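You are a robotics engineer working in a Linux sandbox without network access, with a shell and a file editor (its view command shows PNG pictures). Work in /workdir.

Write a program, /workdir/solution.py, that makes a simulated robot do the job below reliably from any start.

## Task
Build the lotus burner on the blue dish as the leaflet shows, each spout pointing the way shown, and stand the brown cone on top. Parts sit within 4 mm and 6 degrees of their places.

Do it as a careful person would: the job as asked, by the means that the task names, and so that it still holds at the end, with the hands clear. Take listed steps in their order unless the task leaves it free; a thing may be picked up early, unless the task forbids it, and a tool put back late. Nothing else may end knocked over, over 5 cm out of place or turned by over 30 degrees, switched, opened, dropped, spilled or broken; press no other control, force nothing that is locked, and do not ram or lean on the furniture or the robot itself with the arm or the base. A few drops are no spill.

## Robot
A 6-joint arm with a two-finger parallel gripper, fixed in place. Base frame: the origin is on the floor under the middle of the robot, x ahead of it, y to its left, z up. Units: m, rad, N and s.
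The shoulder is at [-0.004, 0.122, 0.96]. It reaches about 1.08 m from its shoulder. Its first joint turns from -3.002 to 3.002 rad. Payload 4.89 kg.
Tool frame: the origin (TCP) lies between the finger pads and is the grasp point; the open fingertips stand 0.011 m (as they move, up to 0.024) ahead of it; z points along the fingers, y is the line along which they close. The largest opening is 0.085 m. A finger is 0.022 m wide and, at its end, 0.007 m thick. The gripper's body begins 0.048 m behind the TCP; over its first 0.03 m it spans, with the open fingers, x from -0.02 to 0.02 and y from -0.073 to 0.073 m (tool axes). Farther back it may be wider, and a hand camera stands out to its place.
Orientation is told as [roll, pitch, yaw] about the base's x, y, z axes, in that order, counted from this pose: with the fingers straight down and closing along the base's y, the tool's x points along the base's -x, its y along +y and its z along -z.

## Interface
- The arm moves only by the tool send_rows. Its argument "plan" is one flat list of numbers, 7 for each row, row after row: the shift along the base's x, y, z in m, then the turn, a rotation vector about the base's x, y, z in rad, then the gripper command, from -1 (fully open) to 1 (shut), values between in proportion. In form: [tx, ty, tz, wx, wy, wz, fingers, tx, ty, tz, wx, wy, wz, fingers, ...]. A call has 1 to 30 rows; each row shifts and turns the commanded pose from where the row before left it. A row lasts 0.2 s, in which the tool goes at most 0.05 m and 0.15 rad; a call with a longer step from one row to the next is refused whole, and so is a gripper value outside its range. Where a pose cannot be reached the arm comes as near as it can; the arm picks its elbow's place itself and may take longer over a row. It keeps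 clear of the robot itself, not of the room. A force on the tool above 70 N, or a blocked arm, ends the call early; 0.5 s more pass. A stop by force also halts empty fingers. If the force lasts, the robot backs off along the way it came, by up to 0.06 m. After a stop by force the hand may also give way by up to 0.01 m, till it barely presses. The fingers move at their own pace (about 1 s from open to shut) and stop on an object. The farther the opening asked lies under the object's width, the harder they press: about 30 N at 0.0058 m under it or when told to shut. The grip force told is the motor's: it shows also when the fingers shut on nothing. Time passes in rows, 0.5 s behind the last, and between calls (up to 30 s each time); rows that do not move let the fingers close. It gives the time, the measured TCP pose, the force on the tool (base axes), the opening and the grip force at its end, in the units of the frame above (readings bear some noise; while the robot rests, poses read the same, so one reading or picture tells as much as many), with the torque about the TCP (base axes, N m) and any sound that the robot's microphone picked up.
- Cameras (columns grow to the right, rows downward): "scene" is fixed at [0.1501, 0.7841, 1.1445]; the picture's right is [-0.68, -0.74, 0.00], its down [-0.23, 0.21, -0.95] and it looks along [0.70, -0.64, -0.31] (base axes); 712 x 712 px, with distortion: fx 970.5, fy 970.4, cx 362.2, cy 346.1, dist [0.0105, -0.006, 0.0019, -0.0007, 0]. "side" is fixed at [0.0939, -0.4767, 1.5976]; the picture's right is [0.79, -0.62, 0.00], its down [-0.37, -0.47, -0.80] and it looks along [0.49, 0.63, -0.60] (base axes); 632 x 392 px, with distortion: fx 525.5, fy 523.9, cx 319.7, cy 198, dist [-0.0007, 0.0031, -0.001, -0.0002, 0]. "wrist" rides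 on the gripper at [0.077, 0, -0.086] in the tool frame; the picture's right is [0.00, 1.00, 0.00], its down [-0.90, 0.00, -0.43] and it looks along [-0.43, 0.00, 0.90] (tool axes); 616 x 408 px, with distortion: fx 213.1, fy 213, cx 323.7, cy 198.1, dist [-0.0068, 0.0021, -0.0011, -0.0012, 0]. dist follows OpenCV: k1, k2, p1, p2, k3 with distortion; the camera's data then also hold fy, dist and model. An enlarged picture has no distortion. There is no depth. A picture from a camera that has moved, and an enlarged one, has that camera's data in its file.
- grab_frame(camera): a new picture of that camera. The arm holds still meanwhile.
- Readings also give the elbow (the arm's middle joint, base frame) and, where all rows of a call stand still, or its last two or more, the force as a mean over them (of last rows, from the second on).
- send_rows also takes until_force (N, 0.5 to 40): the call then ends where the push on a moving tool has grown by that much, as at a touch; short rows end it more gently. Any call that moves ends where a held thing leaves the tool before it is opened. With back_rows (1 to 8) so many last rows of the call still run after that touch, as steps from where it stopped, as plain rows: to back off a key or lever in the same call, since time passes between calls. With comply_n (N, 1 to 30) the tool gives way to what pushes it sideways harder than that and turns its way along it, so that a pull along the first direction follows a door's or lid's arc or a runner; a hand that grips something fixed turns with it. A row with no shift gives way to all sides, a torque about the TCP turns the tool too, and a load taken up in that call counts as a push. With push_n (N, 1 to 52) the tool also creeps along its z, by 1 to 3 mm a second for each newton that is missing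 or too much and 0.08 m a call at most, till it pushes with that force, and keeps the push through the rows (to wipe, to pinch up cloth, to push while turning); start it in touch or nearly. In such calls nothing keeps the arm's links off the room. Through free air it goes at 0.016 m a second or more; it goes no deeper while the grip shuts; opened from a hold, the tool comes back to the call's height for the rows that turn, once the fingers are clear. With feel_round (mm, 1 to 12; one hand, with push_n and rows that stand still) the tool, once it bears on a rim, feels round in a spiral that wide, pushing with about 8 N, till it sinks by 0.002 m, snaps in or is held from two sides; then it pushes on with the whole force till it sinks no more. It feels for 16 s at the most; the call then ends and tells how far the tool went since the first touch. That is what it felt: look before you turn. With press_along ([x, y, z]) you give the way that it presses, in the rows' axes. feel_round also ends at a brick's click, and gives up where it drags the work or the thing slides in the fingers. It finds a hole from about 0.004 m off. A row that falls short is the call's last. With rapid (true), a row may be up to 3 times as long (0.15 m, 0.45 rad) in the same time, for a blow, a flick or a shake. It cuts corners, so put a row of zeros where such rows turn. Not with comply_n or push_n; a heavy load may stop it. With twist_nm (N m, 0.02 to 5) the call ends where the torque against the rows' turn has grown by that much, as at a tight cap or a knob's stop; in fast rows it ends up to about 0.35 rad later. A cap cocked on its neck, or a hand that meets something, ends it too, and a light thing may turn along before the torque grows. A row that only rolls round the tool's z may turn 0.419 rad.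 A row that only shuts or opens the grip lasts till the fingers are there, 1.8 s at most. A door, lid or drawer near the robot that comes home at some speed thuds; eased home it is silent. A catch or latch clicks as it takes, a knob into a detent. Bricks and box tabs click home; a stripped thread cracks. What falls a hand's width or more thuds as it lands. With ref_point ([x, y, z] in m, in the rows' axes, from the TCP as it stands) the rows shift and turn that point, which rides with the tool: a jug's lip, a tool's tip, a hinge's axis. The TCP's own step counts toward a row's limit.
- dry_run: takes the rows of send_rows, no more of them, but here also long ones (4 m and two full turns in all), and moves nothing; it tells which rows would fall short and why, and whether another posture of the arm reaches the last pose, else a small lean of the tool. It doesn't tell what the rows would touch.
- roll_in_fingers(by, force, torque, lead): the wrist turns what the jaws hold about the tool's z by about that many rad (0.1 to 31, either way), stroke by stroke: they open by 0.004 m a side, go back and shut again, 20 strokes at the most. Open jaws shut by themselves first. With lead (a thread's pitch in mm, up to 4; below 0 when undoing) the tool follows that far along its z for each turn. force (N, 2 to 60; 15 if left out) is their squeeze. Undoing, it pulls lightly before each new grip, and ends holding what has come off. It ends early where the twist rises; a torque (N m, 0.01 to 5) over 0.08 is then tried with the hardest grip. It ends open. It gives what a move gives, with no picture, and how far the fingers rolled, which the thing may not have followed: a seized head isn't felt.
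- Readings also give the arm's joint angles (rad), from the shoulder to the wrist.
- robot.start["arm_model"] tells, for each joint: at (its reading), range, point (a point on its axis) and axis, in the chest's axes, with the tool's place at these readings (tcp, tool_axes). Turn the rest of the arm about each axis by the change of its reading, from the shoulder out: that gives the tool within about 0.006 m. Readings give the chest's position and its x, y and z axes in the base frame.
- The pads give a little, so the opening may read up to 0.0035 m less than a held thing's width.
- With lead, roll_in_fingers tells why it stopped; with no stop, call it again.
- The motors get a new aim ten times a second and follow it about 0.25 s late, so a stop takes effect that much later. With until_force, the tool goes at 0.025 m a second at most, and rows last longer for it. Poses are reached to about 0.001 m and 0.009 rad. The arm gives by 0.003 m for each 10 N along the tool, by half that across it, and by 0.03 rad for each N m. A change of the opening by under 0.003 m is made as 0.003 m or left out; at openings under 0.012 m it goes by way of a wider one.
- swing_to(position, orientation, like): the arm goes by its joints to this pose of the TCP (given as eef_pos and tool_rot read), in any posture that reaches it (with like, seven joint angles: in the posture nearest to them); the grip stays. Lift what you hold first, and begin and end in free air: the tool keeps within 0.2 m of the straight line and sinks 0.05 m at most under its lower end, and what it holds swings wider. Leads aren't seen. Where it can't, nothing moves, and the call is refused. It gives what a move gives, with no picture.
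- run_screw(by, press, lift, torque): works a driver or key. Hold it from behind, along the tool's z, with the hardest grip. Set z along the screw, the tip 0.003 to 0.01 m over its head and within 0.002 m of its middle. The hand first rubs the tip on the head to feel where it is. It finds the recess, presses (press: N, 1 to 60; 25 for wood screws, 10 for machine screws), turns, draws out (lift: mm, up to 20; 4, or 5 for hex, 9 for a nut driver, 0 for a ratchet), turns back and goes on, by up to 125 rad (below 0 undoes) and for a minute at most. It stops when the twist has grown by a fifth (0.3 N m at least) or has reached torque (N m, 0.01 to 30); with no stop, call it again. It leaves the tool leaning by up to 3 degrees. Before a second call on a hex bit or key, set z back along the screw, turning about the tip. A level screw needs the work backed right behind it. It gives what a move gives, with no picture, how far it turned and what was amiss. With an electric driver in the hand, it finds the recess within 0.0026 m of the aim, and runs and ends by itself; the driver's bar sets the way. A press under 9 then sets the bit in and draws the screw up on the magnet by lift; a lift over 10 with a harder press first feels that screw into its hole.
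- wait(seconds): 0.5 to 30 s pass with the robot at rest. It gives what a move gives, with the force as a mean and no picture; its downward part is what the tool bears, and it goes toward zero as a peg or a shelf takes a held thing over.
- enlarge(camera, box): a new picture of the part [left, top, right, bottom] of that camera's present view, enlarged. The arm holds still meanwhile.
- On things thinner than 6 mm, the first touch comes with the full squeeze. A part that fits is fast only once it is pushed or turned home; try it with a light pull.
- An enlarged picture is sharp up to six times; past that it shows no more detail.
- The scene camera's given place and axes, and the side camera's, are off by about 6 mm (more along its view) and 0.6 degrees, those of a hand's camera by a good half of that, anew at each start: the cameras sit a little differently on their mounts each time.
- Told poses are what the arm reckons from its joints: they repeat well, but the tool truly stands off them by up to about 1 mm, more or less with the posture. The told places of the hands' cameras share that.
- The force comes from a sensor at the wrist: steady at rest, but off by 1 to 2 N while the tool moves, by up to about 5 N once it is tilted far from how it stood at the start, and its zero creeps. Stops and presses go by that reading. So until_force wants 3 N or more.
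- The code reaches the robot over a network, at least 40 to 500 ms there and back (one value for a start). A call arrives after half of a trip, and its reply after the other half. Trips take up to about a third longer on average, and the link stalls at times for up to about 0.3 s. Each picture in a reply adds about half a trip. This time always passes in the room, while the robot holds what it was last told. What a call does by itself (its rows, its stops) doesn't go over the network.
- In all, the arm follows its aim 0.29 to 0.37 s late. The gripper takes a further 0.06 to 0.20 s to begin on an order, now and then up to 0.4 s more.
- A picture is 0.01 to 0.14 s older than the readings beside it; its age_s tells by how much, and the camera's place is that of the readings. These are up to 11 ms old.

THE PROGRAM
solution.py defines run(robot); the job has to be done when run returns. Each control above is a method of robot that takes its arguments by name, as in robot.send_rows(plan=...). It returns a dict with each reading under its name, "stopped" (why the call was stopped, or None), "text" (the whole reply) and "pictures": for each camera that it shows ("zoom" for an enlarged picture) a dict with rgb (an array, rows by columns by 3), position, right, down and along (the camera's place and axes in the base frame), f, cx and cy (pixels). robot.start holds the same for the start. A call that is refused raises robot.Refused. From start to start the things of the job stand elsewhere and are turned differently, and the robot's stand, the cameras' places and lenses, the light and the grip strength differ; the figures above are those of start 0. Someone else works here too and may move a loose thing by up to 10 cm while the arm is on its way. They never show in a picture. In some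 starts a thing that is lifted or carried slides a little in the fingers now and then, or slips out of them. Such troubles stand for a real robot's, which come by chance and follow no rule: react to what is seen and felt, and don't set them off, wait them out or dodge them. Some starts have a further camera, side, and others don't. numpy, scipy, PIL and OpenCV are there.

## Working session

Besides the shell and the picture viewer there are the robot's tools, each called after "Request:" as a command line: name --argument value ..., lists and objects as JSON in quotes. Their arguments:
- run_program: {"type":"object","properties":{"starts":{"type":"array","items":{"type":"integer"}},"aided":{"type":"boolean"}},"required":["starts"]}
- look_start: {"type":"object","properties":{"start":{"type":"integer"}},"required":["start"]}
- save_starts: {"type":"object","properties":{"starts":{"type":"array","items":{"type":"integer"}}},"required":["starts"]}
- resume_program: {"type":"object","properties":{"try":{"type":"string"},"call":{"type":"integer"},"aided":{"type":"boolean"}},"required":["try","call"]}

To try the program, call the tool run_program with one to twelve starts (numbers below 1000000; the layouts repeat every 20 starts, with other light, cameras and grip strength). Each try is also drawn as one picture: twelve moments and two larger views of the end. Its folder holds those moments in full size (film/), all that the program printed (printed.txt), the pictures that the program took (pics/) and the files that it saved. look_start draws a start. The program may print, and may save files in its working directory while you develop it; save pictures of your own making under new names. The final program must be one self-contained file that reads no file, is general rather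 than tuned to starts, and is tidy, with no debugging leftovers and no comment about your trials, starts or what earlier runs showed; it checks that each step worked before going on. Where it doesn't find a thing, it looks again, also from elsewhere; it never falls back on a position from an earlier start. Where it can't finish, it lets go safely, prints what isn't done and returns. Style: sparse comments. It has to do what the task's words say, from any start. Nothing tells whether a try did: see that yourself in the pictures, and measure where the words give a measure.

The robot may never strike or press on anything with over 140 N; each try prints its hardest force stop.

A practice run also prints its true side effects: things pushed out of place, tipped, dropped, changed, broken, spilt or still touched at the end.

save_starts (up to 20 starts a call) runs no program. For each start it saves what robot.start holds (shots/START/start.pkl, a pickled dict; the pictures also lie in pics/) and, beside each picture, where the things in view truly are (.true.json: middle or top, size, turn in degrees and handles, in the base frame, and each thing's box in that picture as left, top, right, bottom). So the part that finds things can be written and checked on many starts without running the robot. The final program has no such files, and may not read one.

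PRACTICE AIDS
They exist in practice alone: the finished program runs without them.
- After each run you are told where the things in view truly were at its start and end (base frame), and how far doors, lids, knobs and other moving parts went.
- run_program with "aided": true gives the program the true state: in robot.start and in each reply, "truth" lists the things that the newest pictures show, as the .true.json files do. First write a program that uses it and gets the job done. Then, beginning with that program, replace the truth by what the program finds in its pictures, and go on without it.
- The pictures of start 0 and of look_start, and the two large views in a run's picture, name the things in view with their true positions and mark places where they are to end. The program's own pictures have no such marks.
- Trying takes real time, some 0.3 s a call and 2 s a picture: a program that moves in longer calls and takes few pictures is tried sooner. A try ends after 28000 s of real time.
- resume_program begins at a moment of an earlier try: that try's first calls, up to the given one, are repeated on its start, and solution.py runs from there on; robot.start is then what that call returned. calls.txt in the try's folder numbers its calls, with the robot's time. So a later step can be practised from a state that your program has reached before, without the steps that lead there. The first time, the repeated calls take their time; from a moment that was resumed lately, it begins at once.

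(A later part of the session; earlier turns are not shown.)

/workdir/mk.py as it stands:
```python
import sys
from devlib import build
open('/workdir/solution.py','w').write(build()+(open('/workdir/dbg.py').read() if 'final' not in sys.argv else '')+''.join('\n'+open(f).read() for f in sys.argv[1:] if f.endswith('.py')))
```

View /workdir/tmp/v.png

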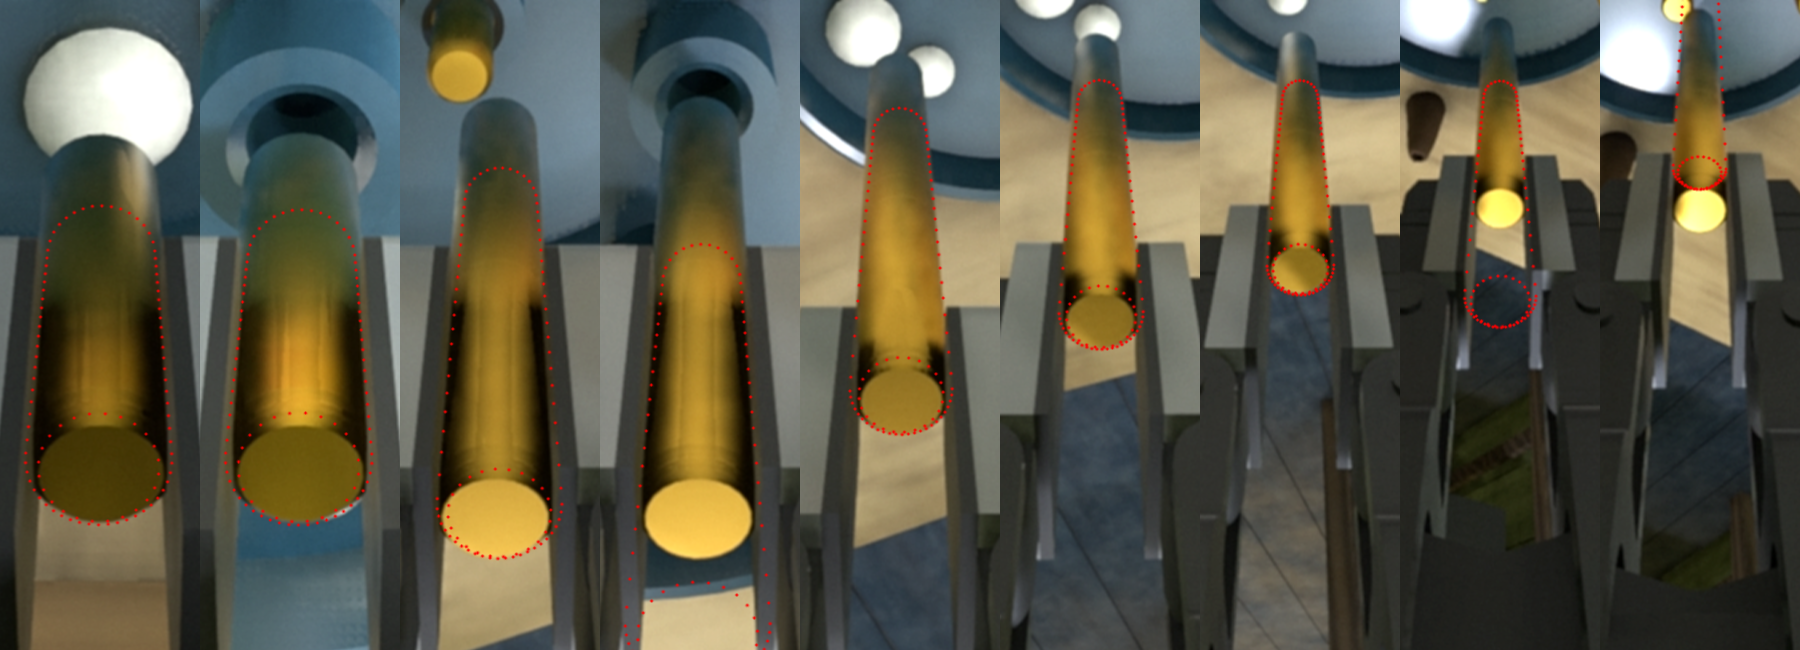

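```bash
cd /workdir && wc -l src/*.py dbg.py mk.py devlib.py && cat src/p1_core.py src/p2_view.py src/p3_fit.py
```

```text
  103 src/p1_core.py
   98 src/p2_view.py
   78 src/p3_fit.py
  102 src/p4_shapes.py
  139 src/p5_arm.py
  234 src/p6_bench.py
  165 src/p7_job.py
   63 dbg.py
    3 mk.py
   29 devlib.py
 1014 total
"""Builds the lotus burner: stems into the dish, bowls onto the stems, the cone on top."""
import itertools

import cv2
import numpy as np
from scipy.optimize import least_squares
from scipy.spatial.transform import Rotation

MM = 0.001
DEG = np.pi / 180
UP = np.array([0.0, 0.0, 1.0])


# ---------------------------------------------------------------- geometry

def turn(vector):
    return Rotation.from_rotvec(vector).as_matrix()


def rotvec(matrix):
    return Rotation.from_matrix(matrix).as_rotvec()


def about_z(angle):
    return turn([0.0, 0.0, angle])


def wrap(angle):
    return (angle + np.pi) % (2 * np.pi) - np.pi


def length(v):
    return np.linalg.norm(v, axis=-1)


def unit(v):
    return v / (length(v)[..., None] + 1e-12)


def span(reach, step):
    return np.arange(-round(reach / step), round(reach / step) + 1) * step


def lattice(x=(0,), y=(0,), z=(0,), roll=(0,), pitch=(0,), yaw=(0,)):
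    return np.array(list(itertools.product(x, y, z, roll, pitch, yaw)), float)


class Pose:
    def __init__(self, p, R=None):
        self.p = np.array(p, float)
        self.R = np.eye(3) if R is None else np.array(R, float)

    def __call__(self, points):
        return np.asarray(points) @ self.R.T + self.p

    def __mul__(self, other):
        return Pose(self(other.p), self.R @ other.R)

    def inverse(self):
        return Pose(-self.p @ self.R, self.R.T)

    def shifted(self, shift):
        return Pose(self.p + shift, self.R)

    def varied(self, frame, x):
        """Shifted by x[:3] and turned by x[3:], both in that frame."""
        return frame * Pose(x[:3], turn(x[3:])) * frame.inverse() * self

    @property
    def axis(self):
        return self.R[:, 2]

    @property
    def heading(self):
        return np.arctan2(self.R[1, 0], self.R[0, 0])

    @property
    def tilt(self):
        return np.arccos(np.clip(self.R[2, 2], -1, 1))


def ring(radius, z, n=24, centre=(0, 0), phase=0.0):
    a = phase + np.arange(n) * 2 * np.pi / n
    return np.c_[centre[0] + radius * np.cos(a), centre[1] + radius * np.sin(a), np.full(n, z)]


def circle(radius, z, n=24, centre=(0, 0)):
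    """Edge samples are rows of a point and the edge's direction there."""
    return np.c_[ring(radius, z, n, centre), ring(1.0, 0.0, n, phase=np.pi / 2)]


def polyline(corners, n, weights=None):
    """n edge samples along a chain of corners, shared out by the links' lengths or weights."""
    links = np.diff(corners, axis=0)
    way = np.r_[0, np.cumsum(length(links) if weights is None else weights)]
    at = np.interp((np.arange(n) + 0.5) / n * way[-1], way, np.arange(len(way)))
    i = at.astype(int)
    return np.c_[corners[i] + links[i] * (at - i)[:, None], unit(links[i])]


def block(low, high, step):
    axes = [np.linspace(a, b, int(np.ceil((b - a) / step)) + 1) for a, b in zip(low, high)]
    return np.stack(np.meshgrid(*axes), -1).reshape(-1, 3)
# ---------------------------------------------------------------- pictures

# Mean and spread of log(R/G), log(B/G) and log(G), counted from the table's wood.
COLOURS = {
    "wood": ((0.0, 0.0, -0.1), (0.04, 0.07, 0.35)),
    "white": ((-0.17, 0.29, 0.4), (0.06, 0.08, 0.35)),
    "blue": ((-0.42, 0.38, -0.6), (0.2, 0.1, 0.4)),
    "green": ((-0.42, 0.02, -0.15), (0.16, 0.11, 0.4)),
    "yellow": ((-0.05, -0.36, 0.1), (0.045, 0.16, 0.3)),
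    "pink": ((0.15, 0.27, 0.0), (0.1, 0.08, 0.4)),
    "brass": ((0.16, -0.9, -0.2), (0.11, 0.35, 0.5)),
    "brown": ((0.13, -0.01, -1.0), (0.09, 0.14, 0.3)),
}


class View:
    """A picture with the pose of its camera."""

    def __init__(self, picture, mount=np.zeros(6)):
        self.rgb = picture["rgb"].astype(np.float32)
        self.size = np.array(self.rgb.shape[1::-1])
        self.f, self.centre = picture["f"], np.array([picture["cx"], picture["cy"]])
        u, _, vt = np.linalg.svd(np.array([picture["right"], picture["down"], picture["along"]]).T)
        self.told = Pose(picture["position"], u @ vt)
        self.remount(mount)
        self.smooth = cv2.GaussianBlur(16 * np.sqrt(self.rgb + 8), (0, 0), 0.8)
        self.hand, self.masks = [], None
        self.hide([])

    def remount(self, mount):
        self.eye = self.told * Pose(mount[:3], turn(mount[3:]))

    def project(self, points):
        q = (points - self.eye.p) @ self.eye.R
        return q[..., :2] / np.maximum(q[..., 2:], 0.01) * self.f + self.centre

    def scale(self, point):
        return self.f / max((point - self.eye.p) @ self.eye.axis, 0.01)

    def hide(self, bodies):
        """Leaves out what lies behind the hand and these convex bodies."""
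        self.hidden = np.zeros(self.rgb.shape[:2], np.float32)
        for points in self.hand + bodies:
            if ((points - self.eye.p) @ self.eye.axis).min() > 0.01:
                cv2.fillConvexPoly(self.hidden, cv2.convexHull(self.project(points).astype(np.int32)), 1.0)

    @staticmethod
    def sample(image, uv):
        flat = uv.reshape(-1, 2).astype(np.float32)
        padded = np.resize(flat, (len(flat) // 512 + 1, 512, 2))
        values = cv2.remap(image, padded, None, cv2.INTER_LINEAR, borderMode=cv2.BORDER_REPLICATE)
        return values.reshape((-1,) + image.shape[2:])[:len(flat)].reshape(uv.shape[:-1] + image.shape[2:])

    def sees(self, uv):
        return ((uv > 3) & (uv < self.size - 4)).all(-1) & (self.sample(self.hidden, uv) < 0.1)

    def mask(self, colour):
        """How likely each pixel is to have that colour."""
        if self.masks is None:
            r, g, b = cv2.split(np.log(cv2.GaussianBlur(self.rgb, (0, 0), 0.8) + 4))
            tone = np.dstack([r - g, b - g, g])
            pixels, wood = tone[::4, ::4].reshape(-1, 3), np.array([0.18, -0.33, 4.8])
            for window in (0.14, 0.1, 0.07):
                near = pixels[(np.abs(pixels - wood) < (window, 1.5 * window, 0.8)).all(1)]
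                wood = np.median(near, 0) if len(near) > 0.02 * len(pixels) else wood
            tone -= wood
            odds = {name: np.exp(-0.5 * (((tone - mean) / spread) ** 2).sum(2)) / np.prod(spread)
                    for name, (mean, spread) in COLOURS.items()}
            total = sum(odds.values()) + 0.02
            self.masks = {name: (odd / total).astype(np.float32) for name, odd in odds.items()}
        return self.masks[colour]

    def outline(self, pose, points, n):
        """Edge samples round a convex body, as this camera sees it; long straight sides get few."""
        uv = self.project(pose(points))
        order = cv2.convexHull(uv.astype(np.float32), returnPoints=False).ravel()
        order = np.r_[order, order[0]]
        links = length(np.diff(uv[order], axis=0))
        return polyline(points[order], n, np.minimum(links, 1.3 * min(cv2.minAreaRect(uv.astype(np.float32))[1])))

    def normals(self, pose, edges):
        points = pose(edges[:, :3])
        uv = self.project(points)
        along = unit(self.project(points + 1e-4 * edges[:, 3:] @ pose.R.T) - uv)
        return uv, along[:, ::-1] * [-1, 1]

    def find_edges(self, uv, normal, reach):
        """The offset along each normal to the best edge within reach, and its strength."""
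        steps = np.arange(-np.ceil(reach) - 1, np.ceil(reach) + 1.01, 0.5)
        profile = sum(self.sample(self.smooth, (uv + k * normal[:, ::-1] * [-1, 1])[:, None]
                                  + steps[:, None] * normal[:, None]) for k in (-2, 0, 2)) / 3
        slope = length(profile[:, 2:] - profile[:, :-2])
        before, here, after, steps = slope[:, :-2], slope[:, 1:-1], slope[:, 2:], steps[2:-2]
        merit = ((here > before) & (here >= after)) * np.sqrt(here) * np.exp(-(steps / reach) ** 2)
        best = np.arange(len(uv)), merit.argmax(1)
        bend = np.minimum(before[best] - 2 * here[best] + after[best], -1e-6)
        offset = steps[best[1]] + np.clip(0.25 * (before[best] - after[best]) / bend, -0.5, 0.5)
        return offset, here[best] * (merit[best] > 0)
def fit_edges(views, edges_in, place, x, reaches, prior):
    """Adjusts x till the model place(x) lies on the pictures' edges; also tells the share that does."""
    x, share = np.array(x, float), 0.0
    for reach in reaches:
        pose, found, visible = place(x), [], 0
        for view in views:
            edges = edges_in(view, pose)
            uv, normal = view.normals(pose, edges)
            pixels = max(1.5, reach * view.scale(pose.p))
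            offset, strength = view.find_edges(uv, normal, pixels)
            seen = view.sees(uv + pixels * normal) & view.sees(uv - pixels * normal)
            ok, visible = seen & (strength > 1.5), visible + seen.sum()
            found.append((view, edges[ok, :3], (uv + offset[:, None] * normal)[ok], normal[ok],
                          max(0.5, pixels / 4)))

        def misfit(y):
            at = place(y)
            return np.concatenate([((v.project(at(points)) - uv) * normal).sum(1) / spread
                                   for v, points, uv, normal, spread in found])

        def cost(y):
            r = misfit(y)
            return np.r_[np.sign(r) * np.sqrt(np.log1p(r * r)), prior(y)]

        if len(misfit(x)) < 3 * len(x):
            return x, 0.0
        x = least_squares(cost, x, x_scale=MM, max_nfev=10).x
        share = (np.abs(misfit(x)) < 2).sum() / max(visible, 1)
    return x, share


def refine(views, shape, pose, frame, spreads, reaches=(1.5 * MM, 0.8 * MM, 0.5 * MM)):
    """Fits the pose to the edges; spreads tell how far it may be off in that frame (0: not at all)."""
    spreads = np.array(spreads, float)
    free = np.eye(6)[:, spreads > 0]
    x, share = fit_edges(views, shape.edges, lambda y: pose.varied(frame, free @ y), np.zeros(free.shape[1]),
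                         reaches, lambda y: 3 * y / spreads[spreads > 0])
    return pose.varied(frame, free @ x), share


def scan(views, shape, pose, frame, moves, by_colour=False, costs=np.zeros(6)):
    """The best of these moves of the pose in that frame, and its merit: 0 to 1, less the move's cost."""
    turns, merit, count = turn(moves[:, 3:]), 0.0, 0.0
    for view in views:
        edges = shape.outline(view, pose) if by_colour else shape.edges(view, pose)
        points = pose(edges[:, :3])
        across = unit(np.cross(edges[:, 3:] @ pose.R.T, points - view.eye.p))
        across *= np.sign((across * (points - pose(shape.middle))).sum(1))[:, None]
        across *= 1.5 * MM if by_colour else max(0.6 * MM, 1 / view.scale(pose.p))
        inner, outer = (view.project(frame(frame.inverse()(points + side * across) @ turns.transpose(0, 2, 1)
                                           + moves[:, None, :3])) for side in (-1, 1))
        step = length(view.sample(view.smooth, inner) - view.sample(view.smooth, outer))
        step = np.sqrt(np.minimum(step / 30, 1))
        if by_colour:
            step *= view.sample(view.mask(shape.colour), inner)
        seen = view.sees(inner) & view.sees(outer)
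        merit, count = merit + (step * seen).mean(1), count + seen.mean(1)
    merit = merit / np.maximum(count, 0.6) - np.abs(moves) @ costs
    return pose.varied(frame, moves[merit.argmax()]), merit.max()


def colour_share(views, colour, spots, points):
    """For each spot, how much of the points round it have that colour."""
    total, count = 0.0, 0.0
    for view in views:
        uv = view.project(spots[:, None] + points)
        seen = view.sees(uv)
        total, count = total + (view.sample(view.mask(colour), uv) * seen).mean(1), count + seen.mean(1)
    return total / np.maximum(count, 0.7)


def peaks(spots, values, least, apart, n):
    """Indices of the best spots, no two of them close together."""
    values, best = values.copy(), []
    while len(best) < n and len(values) and values.max() > least:
        best.append(values.argmax())
        values[length(spots - spots[best[-1]]) < apart] = 0
    return best
```

```bash
cd /workdir && cat src/p4_shapes.py src/p5_arm.py
```

```text
# ---------------------------------------------------------------- the kit

class Shape:
    """A round thing with its origin in the middle of its foot; the profile is (radius, height) in mm."""

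    has_spout = False

    def __init__(self, name, colour, profile, sides=48):
        self.name, self.colour = name, colour
        radii, levels = np.array(profile).T * MM
        self.radius, self.height = radii.max(), levels[-1]
        self.middle = UP * (levels[0] + levels[-1]) / 2
        self.hull = np.vstack([ring(r, z, sides) for r, z in zip(radii, levels)])
        self.solid = np.vstack([ring(np.interp(z, levels, radii), z, 8 + int(self.radius / MM))
                                for z in np.arange(self.height, levels[0] - MM, -4 * MM)])
        self.core = np.outer(np.linspace(0.3, 0.95, 10), UP * self.height)
        self.marks = np.zeros((0, 6))
        self.pose, self.held, self.placed = None, False, False

    def outline(self, view, pose):
        return view.outline(pose, self.hull, 60)

    def edges(self, view, pose):
        from_above = pose.inverse()(view.eye.p)[2] > self.height
        return np.vstack([self.outline(view, pose), self.marks if from_above else self.marks[:0]])

    def body(self):
        return self.pose(self.solid)

    def sits(self, base, seat, depth, spout=0.0):
        """Its foot goes depth deep into its base, to the point seat there; spout is told in the dish's axes."""
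        self.base, self.seat, self.depth = base, np.array(seat), depth
        self.place = Pose(base.place(seat), about_z(spout))
        return self


class Dish(Shape):
    SOCKETS = np.array([(4, -10), (30, 29), (-17, 34)]) * MM
    PEBBLES = np.array([(-52, -12, 12.3, 11), (-40, -32, 11.3, 8)]) * MM

    def __init__(self):
        super().__init__("blue dish", "blue", [(80, 0), (85, 21)], 96)
        self.marks = np.vstack(
            [circle(84.95 * MM, 20.75 * MM, 48), circle(80.35 * MM, 22 * MM, 72)]
            + [circle(r, z, 24, (x, y)) for x, y, z, r in self.PEBBLES]
            + [circle(r * MM, z * MM, 20, at) for at in self.SOCKETS
               for r, z in ((12.5, 29), (8.25, 29), (6.25, 27))])
        self.solid = np.vstack([self.solid] + [ring(12.5 * MM, 29 * MM, 16, at) for at in self.SOCKETS]
                               + [ring(0.7 * r, z + 5 * MM, 8, (x, y)) for x, y, z, r in self.PEBBLES])
        self.place = Pose(np.zeros(3))

    def edges(self, view, pose):
        return self.marks


class Stem(Shape):
    def __init__(self, name, height):
        super().__init__(name, "brass", [(5, 0), (5.9, 1.3), (5.9, height - 1.3), (5, height)])
        self.marks = circle(4.8 * MM, self.height, 24)
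        self.width, self.tips = 12 * MM, max(self.height - 28 * MM, 29 * MM)

    def outline(self, view, pose):
        """The foot of a standing stem may be in a hole."""
        edges = view.outline(pose, self.hull, 80)
        return edges if self.held or pose.tilt > 0.3 else edges[edges[:, 2] > min(26 * MM, 0.45 * self.height)]


class Bowl(Shape):
    """Twelve-sided, on a collar, with its spout along x."""

    has_spout = True

    def __init__(self, colour, r, with_ring=False):
        super().__init__(colour + " bowl", colour, [(r - 0.3, 18), (r + 0.1, 29.3), (r - 0.8, 30)], 12)
        side = np.array([(r - 1, 7.05, 27.7), (r + 10.7, 4.3, 27.5)]) * MM
        spout = polyline(np.vstack([side, side[::-1] * [1, -1, 1]]), 36)
        if with_ring:
            inside = [circle(15.8 * MM, 24.8 * MM, 28), circle(12.8 * MM, 23 * MM, 28)]
        else:
            inside = [polyline(np.array([(4, y, 19.5), (r - 8, y, 19.5)]) * MM @ about_z(a * DEG), 4)
                      for a in np.arange(22.5, 360, 45) for y in (-0.45, 0.45)]
        self.marks = np.vstack([polyline(ring((r - 3) * MM, 29.5 * MM, 12)[1:], 44), spout] + inside)
        self.core = ring((r - 2) * MM, 28 * MM, 12)
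        self.spout = spout[4:-4:2, :3]
        self.solid = np.vstack([self.solid, ring(11.5 * MM, 0, 16), self.spout, self.spout - UP * 8 * MM])
        self.width, self.tips = 2 * r * MM, 15 * MM


class Cone(Shape):
    def __init__(self):
        super().__init__("brown cone", "brown", [(11.6, 0), (11.3, 5), (6.3, 34), (3.8, 40)])
        self.width, self.tips = 18 * MM, 16 * MM


def kit():
    """The dish, and the parts in the leaflet's order."""
    dish = Dish()
    stems = [Stem(name + " stem", height).sits(dish, [*socket, 9 * MM], 20 * MM)
             for name, height, socket in zip(("short", "medium", "long"), (46, 82, 118), dish.SOCKETS)]
    bowls = [bowl.sits(stem, UP * (stem.height - 14 * MM), 14 * MM, spout * DEG) for bowl, stem, spout in
             zip((Bowl("green", 29), Bowl("yellow", 26), Bowl("pink", 23, True)), stems, (-108, -123.7, -6.1))]
    return dish, stems + bowls + [Cone().sits(bowls[-1], UP * 18 * MM, 12 * MM)]
# ---------------------------------------------------------------- the arm

DOWN = np.diag([-1.0, 1.0, -1.0])
WIDEST = 85 * MM


class Trouble(Exception):
    """A step went wrong and has to be taken again."""


def fingertip(opening):
    """How far the fingertips stand ahead of the TCP."""
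    return 0.011 + 0.92 * (np.sqrt(0.05715 ** 2 - (opening / 2 - 0.005) ** 2) - 0.043)


def hand_boxes(narrow, wide):
    """The room the hand takes between two openings: corners of boxes in the tool's frame, for y > 0."""
    a, b, tip = narrow / 2 / MM, wide / 2 / MM, fingertip(narrow) / MM
    return np.array([[(-11, a, tip - 6), (11, b + 7, tip)],
                     [(-11, a, tip - 38), (11, b + 13, tip - 6)],
                     [(-20, a, -66), (20, b + 32, tip - 36)],
                     [(-20, 0, -70), (20, max(b + 32, 50), -48)],
                     [(-20, 0, -110), (20, 62 + 0.3 * b, -62)],
                     [(-57, 0, -125), (100, 15, -79)],
                     [(-40, 0, -170), (40, 40, -85)],
                     [(-60, 0, -300), (60, 60, -170)]]) * MM


def clearance(tool, boxes, points):
    q = tool.inverse()(points[length(points - tool.p) < 0.3])
    q[:, 1] = np.abs(q[:, 1])
    return min(length(np.maximum(np.maximum(low - q, q - high), 0)).min(initial=0.1) for low, high in boxes)


def upright(position, yaw, pitch=0.0):
    return Pose(position, about_z(yaw) @ turn([0, pitch, 0]) @ DOWN)


def bearing(position):
    """About the angle of the arm's first joint when the tool is there."""
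    return np.arctan2(position[1], position[0]) - np.arcsin(0.107 / max(length(position[:2]), 0.2))


def lean_and_yaw(tool):
    """The yaw is counted so that it doesn't jump within the last joint's range."""
    lean = unit(np.cross(tool.axis, UP)) * (np.pi - tool.tilt)
    yaw = Pose(tool.p, turn(-lean) @ tool.R @ DOWN).heading
    return np.r_[lean, bearing(tool.p) + wrap(yaw - bearing(tool.p))]


def wrist_allows(tool):
    *lean, yaw = lean_and_yaw(tool)
    return abs(yaw - bearing(tool.p)) < 2.85 - 0.4 * length(np.array(lean))


def path(start, end, step=0.04):
    a, b = np.r_[start.p, lean_and_yaw(start)], np.r_[end.p, lean_and_yaw(end)]
    rows = max(length((b - a)[:3]) / step, (length((b - a)[3:6]) + abs(b[6] - a[6])) / 0.14)
    return [Pose(x[:3], turn(x[3:6]) @ about_z(x[6]) @ DOWN) for x in np.linspace(a, b, int(rows) + 2)]


class Arm:
    def __init__(self, robot):
        self.robot, self.state = robot, robot.start
        self.grip = 1 - 2 * min(self.width, WIDEST) / WIDEST
        self.lens = View(robot.start["pictures"]["wrist"])
        self.camera = self.pose.inverse() * self.lens.told
        self.mount = np.zeros(6)
        self.held, self.hold = None, None

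    @property
    def pose(self):
        return Pose(self.state["eef_pos"], Rotation.from_euler("xyz", self.state["tool_rot"]).as_matrix() @ DOWN)

    @property
    def width(self):
        return self.state["width"]

    def send(self, poses, **guards):
        """Goes through the poses from the first one on; False if it was stopped."""
        rows = [[*(b.p - a.p), *rotvec(b.R @ a.R.T), self.grip] for a, b in zip(poses, poses[1:])]
        for i in range(0, len(rows), 30):
            self.state = self.robot.send_rows(plan=np.ravel(rows[i:i + 30]).tolist(), **guards)
            self.check_hold()
            if self.state["stopped"]:
                return False
        return True

    def check_hold(self):
        part = self.held
        if part:
            part.pose = self.pose * self.hold
            if self.width < 0.4 * part.width:
                self.held, part.held, part.pose = None, False, None
                raise Trouble(f"the {part.name} slipped out")

    def move(self, target, step=0.04):
        if not self.send(path(self.pose, target, step)):
            raise Trouble(f"the arm was stopped: {self.state['stopped']}")

    def feel(self, shift, force, step=3 * MM):
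        """Goes on in a straight line; False if it touched something."""
        return self.send(path(self.pose, self.pose.shifted(shift), step), until_force=force)

    def align(self, target, point):
        """Brings the tool to the target, and that point of the tool's frame closely so."""
        self.move(target, 0.015)
        for _ in range(3):
            error = target(point) - self.pose(point)
            if length(error[:2]) < 0.5 * MM and abs(error[2]) < 1.5 * MM:
                break
            self.move(self.pose.shifted(0.6 * error))

    def open_to(self, opening):
        self.grip = 1 - 2 * float(np.clip(opening, 0, WIDEST)) / WIDEST
        self.send([self.pose] * 2)
        self.send([self.pose] * 2)

    def picture(self, box):
        reply = self.robot.enlarge(camera="wrist", box=[int(v) for v in box])
        view = View(reply["pictures"]["zoom"], self.mount)
        for low, high in hand_boxes(self.width, self.width)[:4]:
            corners = block([0, low[1] + MM, low[2]], high + MM, 1.0)
            view.hand += [self.pose(corners), self.pose(corners * [1, -1, 1])]
        view.hide([])
        return view

    def close_up(self, points, margin=12 * MM):
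        """An enlarged picture that takes in these points."""
        self.lens.told = self.pose * self.camera
        self.lens.remount(self.mount)
        uv, margin = self.lens.project(points), margin * self.lens.scale(points.mean(0))
        low = np.clip(uv.min(0) - margin, 0, self.lens.size - 60)
        return self.picture([*low, *np.clip(uv.max(0) + margin, low + 60, self.lens.size)])

    def overview(self, half_width=0.32):
        width, height = self.lens.size
        return self.picture([(0.52 - half_width) * width, 0, min(0.52 + half_width, 1) * width,
                             min(2 * half_width, 1) * height])
```

```bash
cd /workdir && cat src/p6_bench.py
```

```text
# ---------------------------------------------------------------- what stands where

class Bench:
    """Keeps track of the things on the table and moves the hand among them."""

    def __init__(self, robot):
        self.robot, self.arm = robot, Arm(robot)
        self.dish, self.parts = kit()
        self.table = 0.74
        self.leaflet = None
        self.fixtures = {}
        self.calibrated = False

    def known(self, but=None):
        return [t for t in [self.dish] + self.parts if t.pose is not None and t is not but]

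    def obstacles(self, but=None):
        bodies = [thing.body() for thing in self.known(but) if not thing.held]
        return np.vstack([np.zeros((0, 3)), *bodies, *self.fixtures.values()])

    def travel(self, target):
        """Up, across and down again."""
        arm, start, points = self.arm, self.arm.pose, self.obstacles()
        boxes = list(hand_boxes(arm.width, arm.width))
        if arm.held:
            load = arm.hold(arm.held.solid)
            load[:, 1] = np.abs(load[:, 1])
            boxes.append((load.min(0) * [1, 0, 1], load.max(0)))
        lowest = max(start.p[2], target.p[2], self.table + (0 if arm.held else 0.15))
        for z in np.arange(lowest, max(lowest + MM, self.table + 0.33), 0.012):
            a, b = (pose.shifted(UP * (z - pose.p[2])) for pose in (start, target))
            if all(clearance(pose, boxes, points) > 0.015 for pose in path(a, b, 0.02)):
                break
        for pose in (a, b, target):
            if length(pose.p - arm.pose.p) > 2 * MM or length(rotvec(pose.R @ arm.pose.R.T)) > 0.03:
                arm.move(pose)

    def look_down(self, spot, yaw=0.0):
        self.travel(upright([*(spot - about_z(yaw) @ [0.055, 0, 0])[:2], self.table + 0.28], yaw))
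        return self.arm.overview()

    def uncover(self, views, thing):
        """Leaves out of the views what may stand in front of the thing."""
        top = thing.body()[:, 2].max() if thing.pose is not None and thing is not self.dish else 0
        bodies = [t.body() for t in self.known(thing) if t is not self.dish and t.body()[:, 2].max() > top + MM]
        for view in views:
            view.hide(bodies)

    # The dish

    def dish_spots(self, views, low, high, step, n):
        spots = block([*low, self.table], [*high, self.table], step)
        inside = np.vstack([ring(0.076, 0.018, 16), ring(0.05, 0.01, 8)])
        merit = colour_share(views, "blue", spots, inside) * colour_share(views, "wood", spots, ring(0.115, 0, 16))
        return spots[peaks(spots, merit, 0.25, 0.1, n)]

    def dish_guesses(self):
        if self.dish.pose is not None:
            yield self.dish.pose.p
        for camera in [name for name in self.robot.start["pictures"] if name != "wrist"][::-1]:
            view = View(self.robot.grab_frame(camera=camera)["pictures"][camera])
            yield from (p for p in self.dish_spots([view], (0.3, -0.7), (0.92, 0.7), 0.01, 2) if length(p[:2]) < 0.97)
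        for y in (0.1, 0.35, -0.15, -0.4):
            yield np.array([0.65, y, self.table])

    def find_dish(self):
        for guess in self.dish_guesses():
            for _ in range(2):
                view = self.look_down(guess)
                self.uncover([view], self.dish)
                spots = self.dish_spots([view], guess[:2] - 0.25, guess[:2] + 0.25, 0.005, 1)
                if not len(spots):
                    break
                if length((spots[0] - guess)[:2]) < 0.07 and self.fit_dish(view, spots[0]):
                    return view
                guess = spots[0]
        raise Trouble("the blue dish was not found")

    def fit_dish(self, view, spot):
        dish, yaws = self.dish, span(np.pi, 2 * DEG)
        on, around = (np.vstack([ring(k * r, z, 8, (x, y)) for x, y, z, r in dish.PEBBLES]) for k in (0.5, 1.7))
        bright = [view.sample(view.smooth, view.project(spot + points @ turn(np.outer(-yaws, UP)))).mean((1, 2))
                  for points in (on, around)]
        pose = Pose(spot, about_z(yaws[np.argmax(bright[0] - bright[1])]))
        for moves in (lattice(span(9 * MM, 1.5 * MM), span(9 * MM, 1.5 * MM), span(12 * MM, 6 * MM),
                              yaw=span(8 * DEG, 2 * DEG)),
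                      lattice(span(3 * MM, MM), span(3 * MM, MM), span(6 * MM, 2 * MM), yaw=span(2 * DEG, DEG))):
            pose = scan([view], dish, pose, pose, moves * [1, 1, not self.calibrated, 1, 1, 1])[0]
        pose, share = refine([view], dish, pose, pose, [0.01, 0.01, 0.01 * (not self.calibrated), 0, 0, 0.05])
        if share > 0.5:
            self.put_dish(pose)
        return share > 0.5

    def put_dish(self, pose):
        for part in self.parts:
            if part.placed:
                part.pose = pose * self.dish.pose.inverse() * part.pose
        self.dish.pose = pose

    def follow_dish(self, views):
        dish = self.dish
        self.uncover(views, dish)
        moves = lattice(span(4 * MM, 0.8 * MM), span(4 * MM, 0.8 * MM), yaw=span(3 * DEG, DEG))
        pose = scan(views, dish, dish.pose, dish.pose, moves)[0]
        pose, share = refine(views, dish, pose, pose, [0.01, 0.01, 0, 0, 0, 0.05])
        if share > 0.55:
            self.put_dish(pose)
        return share > 0.55

    def calibrate(self, views):
        """Finds how the camera sits on the hand, and the table's height, from views of the dish all round."""
        arm, dish = self.arm, self.dish
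        middle = dish.pose([0.006, 0.018, 0.025])
        for yaw, pitch, distance in ((0, 0.3, 0.24), (0, -0.5, 0.25), (-1.7, 0, 0.22), (0, 0, 0.22), (1.7, 0, 0.22)):
            tool = upright(np.zeros(3), yaw, pitch)
            self.travel(tool.shifted(middle - tool(arm.camera.p + distance * unit(np.array([-0.2, 0, 1])))))
            views = views + [arm.close_up(middle + ring(0.06, 0), 0)]
        points, sightings = dish.marks[::12, :3], []
        for view in views:
            moves = lattice(span(12 * MM, MM), span(12 * MM, MM), span(3 * MM, 3 * MM))
            pose = scan([view], dish, dish.pose, dish.pose, moves)[0]
            pose, share = refine([view], dish, pose, pose, [0.01, 0.01, 0.01, 0, 0, 0.05])
            if share > 0.5 and view.sees(view.project(pose(points))).mean() > 0.4:
                sightings.append((view, view.project(pose(points))))

        def place(x):
            for view in views:
                view.remount(x[4:])
            return Pose(x[:3], about_z(x[3]))

        def prior(x):
            return np.r_[x[4:7] / 0.004, x[7:] / 0.008]

        def misfit(x):
            pose = place(x)
            return np.r_[np.ravel([view.project(pose(points)) - uv for view, uv in sightings]), prior(x)]

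        x = least_squares(misfit, np.r_[dish.pose.p, dish.pose.heading, np.zeros(6)], loss="soft_l1", x_scale=MM).x
        x, share = fit_edges(views, dish.edges, place, x, (MM, 0.6 * MM, 0.5 * MM), prior)
        if share < 0.68:
            raise Trouble("the views of the dish don't agree")
        dish.pose, self.table, arm.mount, self.calibrated = place(x), x[2], x[4:], True

    # The rest of the table

    def survey(self):
        """Looks over the table and finds the dish and all loose parts anew."""
        loose = [part for part in self.parts if not part.placed and not part.held]
        for part in loose:
            part.pose = None
        views = [self.find_dish()]
        views += [self.look_down(self.dish.pose.p + [0, y, 0]) for y in (0.11, 0.24, -0.28, -0.13)]
        if not self.calibrated:
            self.calibrate(views)
            self.find_leaflet(views)
        self.find_parts(views, loose)
        if "rack" not in self.fixtures:
            self.find_rack()
        return views

    def find_leaflet(self, views):
        """Its foot is where paper begins behind the dish; from there it leans back."""
        best = 0.35
        for angle in span(20 * DEG, DEG):
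            axes = about_z(angle)
            feet = self.dish.pose.p + np.outer(np.arange(0.08, 0.3, 0.003), axes[:, 0])
            edge = np.outer(span(0.15, 0.02), axes[:, 1])
            merit = (colour_share(views, "white", feet + 0.004 * axes[:, 0], edge)
                     * colour_share(views, "wood", feet - 0.005 * axes[:, 0], edge))
            if merit.max() > best:
                best, self.leaflet = merit.max(), Pose(feet[merit.argmax()], axes)
        if self.leaflet is not None:
            sheet = block([0, -0.5, 0], [0, 0.5, 0.31], 0.01) @ turn([0, 30 * DEG, 0]).T
            self.fixtures["leaflet"] = self.leaflet(sheet)

    def find_rack(self):
        """The two longer stems stand in its middle and end holes."""
        a, b = (stem.pose for stem in self.parts[1:3])
        if a is not None and b is not None and abs(length(b.p - a.p) - 45 * MM) < 4 * MM:
            rack = Pose(a.p, about_z(np.arctan2(*(b.p - a.p)[1::-1])))
            self.fixtures["rack"] = rack(block([-0.064, -0.018, 0.013], [0.064, 0.018, 0.026], 0.005))

    def table_spots(self, views):
        spots = block(self.dish.pose.p - [0.4, 0.6, 0], self.dish.pose.p + [0.25, 0.45, 0], 0.005)
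        if self.leaflet is not None:
            spots = spots[self.leaflet.inverse()(spots)[:, 0] < 0.01]
        return spots[colour_share(views, "wood", spots, ring(0.04, 0, 8)) > 0.2]

    def find_parts(self, views, parts):
        spots = self.table_spots(views)
        for part in sorted(parts, key=lambda part: -part.height):
            self.uncover(views, part)
            halo = ring(part.radius + 12 * MM, 0.8 * part.height, 8)
            blobs = colour_share(views, part.colour, spots, part.core)
            near = spots[blobs > 0.25]
            blobs = blobs[blobs > 0.25] - 0.7 * colour_share(views, part.colour, near, halo)
            moves = lattice(span(7 * MM, MM), span(7 * MM, MM))
            tries = [scan(views, part, Pose(spot), Pose(spot), moves, True)
                     for spot in near[peaks(near, blobs, 0.15, 0.012, 8)]]
            pose, merit = max(tries, key=lambda t: t[1], default=(None, 0))
            if merit > 0.6:
                part.pose = self.pin_down(views, part, pose)[0]

    def pin_down(self, views, part, pose):
        """Fits an upright part that is known to a few millimetres; also tells the share of edges that fit."""
        if part.has_spout:
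            moves = lattice(span(1.6 * MM, 0.8 * MM), span(1.6 * MM, 0.8 * MM), yaw=span(np.pi, 3 * DEG))
            pose = scan(views, part, pose, pose, moves)[0]
        moves = lattice(span(2 * MM, 0.4 * MM), span(2 * MM, 0.4 * MM), yaw=span(3 * DEG * part.has_spout, DEG))
        pose = scan(views, part, pose, pose, moves)[0]
        return refine(views, part, pose, pose, [0.01, 0.01, 0, 0, 0, 0.1 * part.has_spout], (0.8 * MM, 0.5 * MM))

    def sight(self, part, views=None):
        """Measures a part afresh near its known place; False if it isn't there."""
        views = views or [self.arm.close_up(part.body())]
        self.uncover(views, part)
        pose, merit = scan(views, part, part.pose, part.pose, lattice(span(7 * MM, MM), span(7 * MM, MM)), True)
        pose, share = self.pin_down(views, part, pose)
        if merit < 0.5 or share < 0.45:
            return False
        part.pose = pose
        return True

    def neighbours_stay(self, part):
        """Whether the other loose parts in view still stand where they stood."""
        view = self.arm.overview(0.48)
        for other in self.known(part):
            if other is not self.dish and not other.placed and length(other.pose.p - part.pose.p) < 0.2:
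                self.uncover([view], other)
                moves = lattice(span(4 * MM, 2 * MM), span(4 * MM, 2 * MM))
                if (view.sees(view.project(other.body())).mean() > 0.9
                        and scan([view], other, other.pose, other.pose, moves, True)[1] < 0.25):
                    return False
        return True
```

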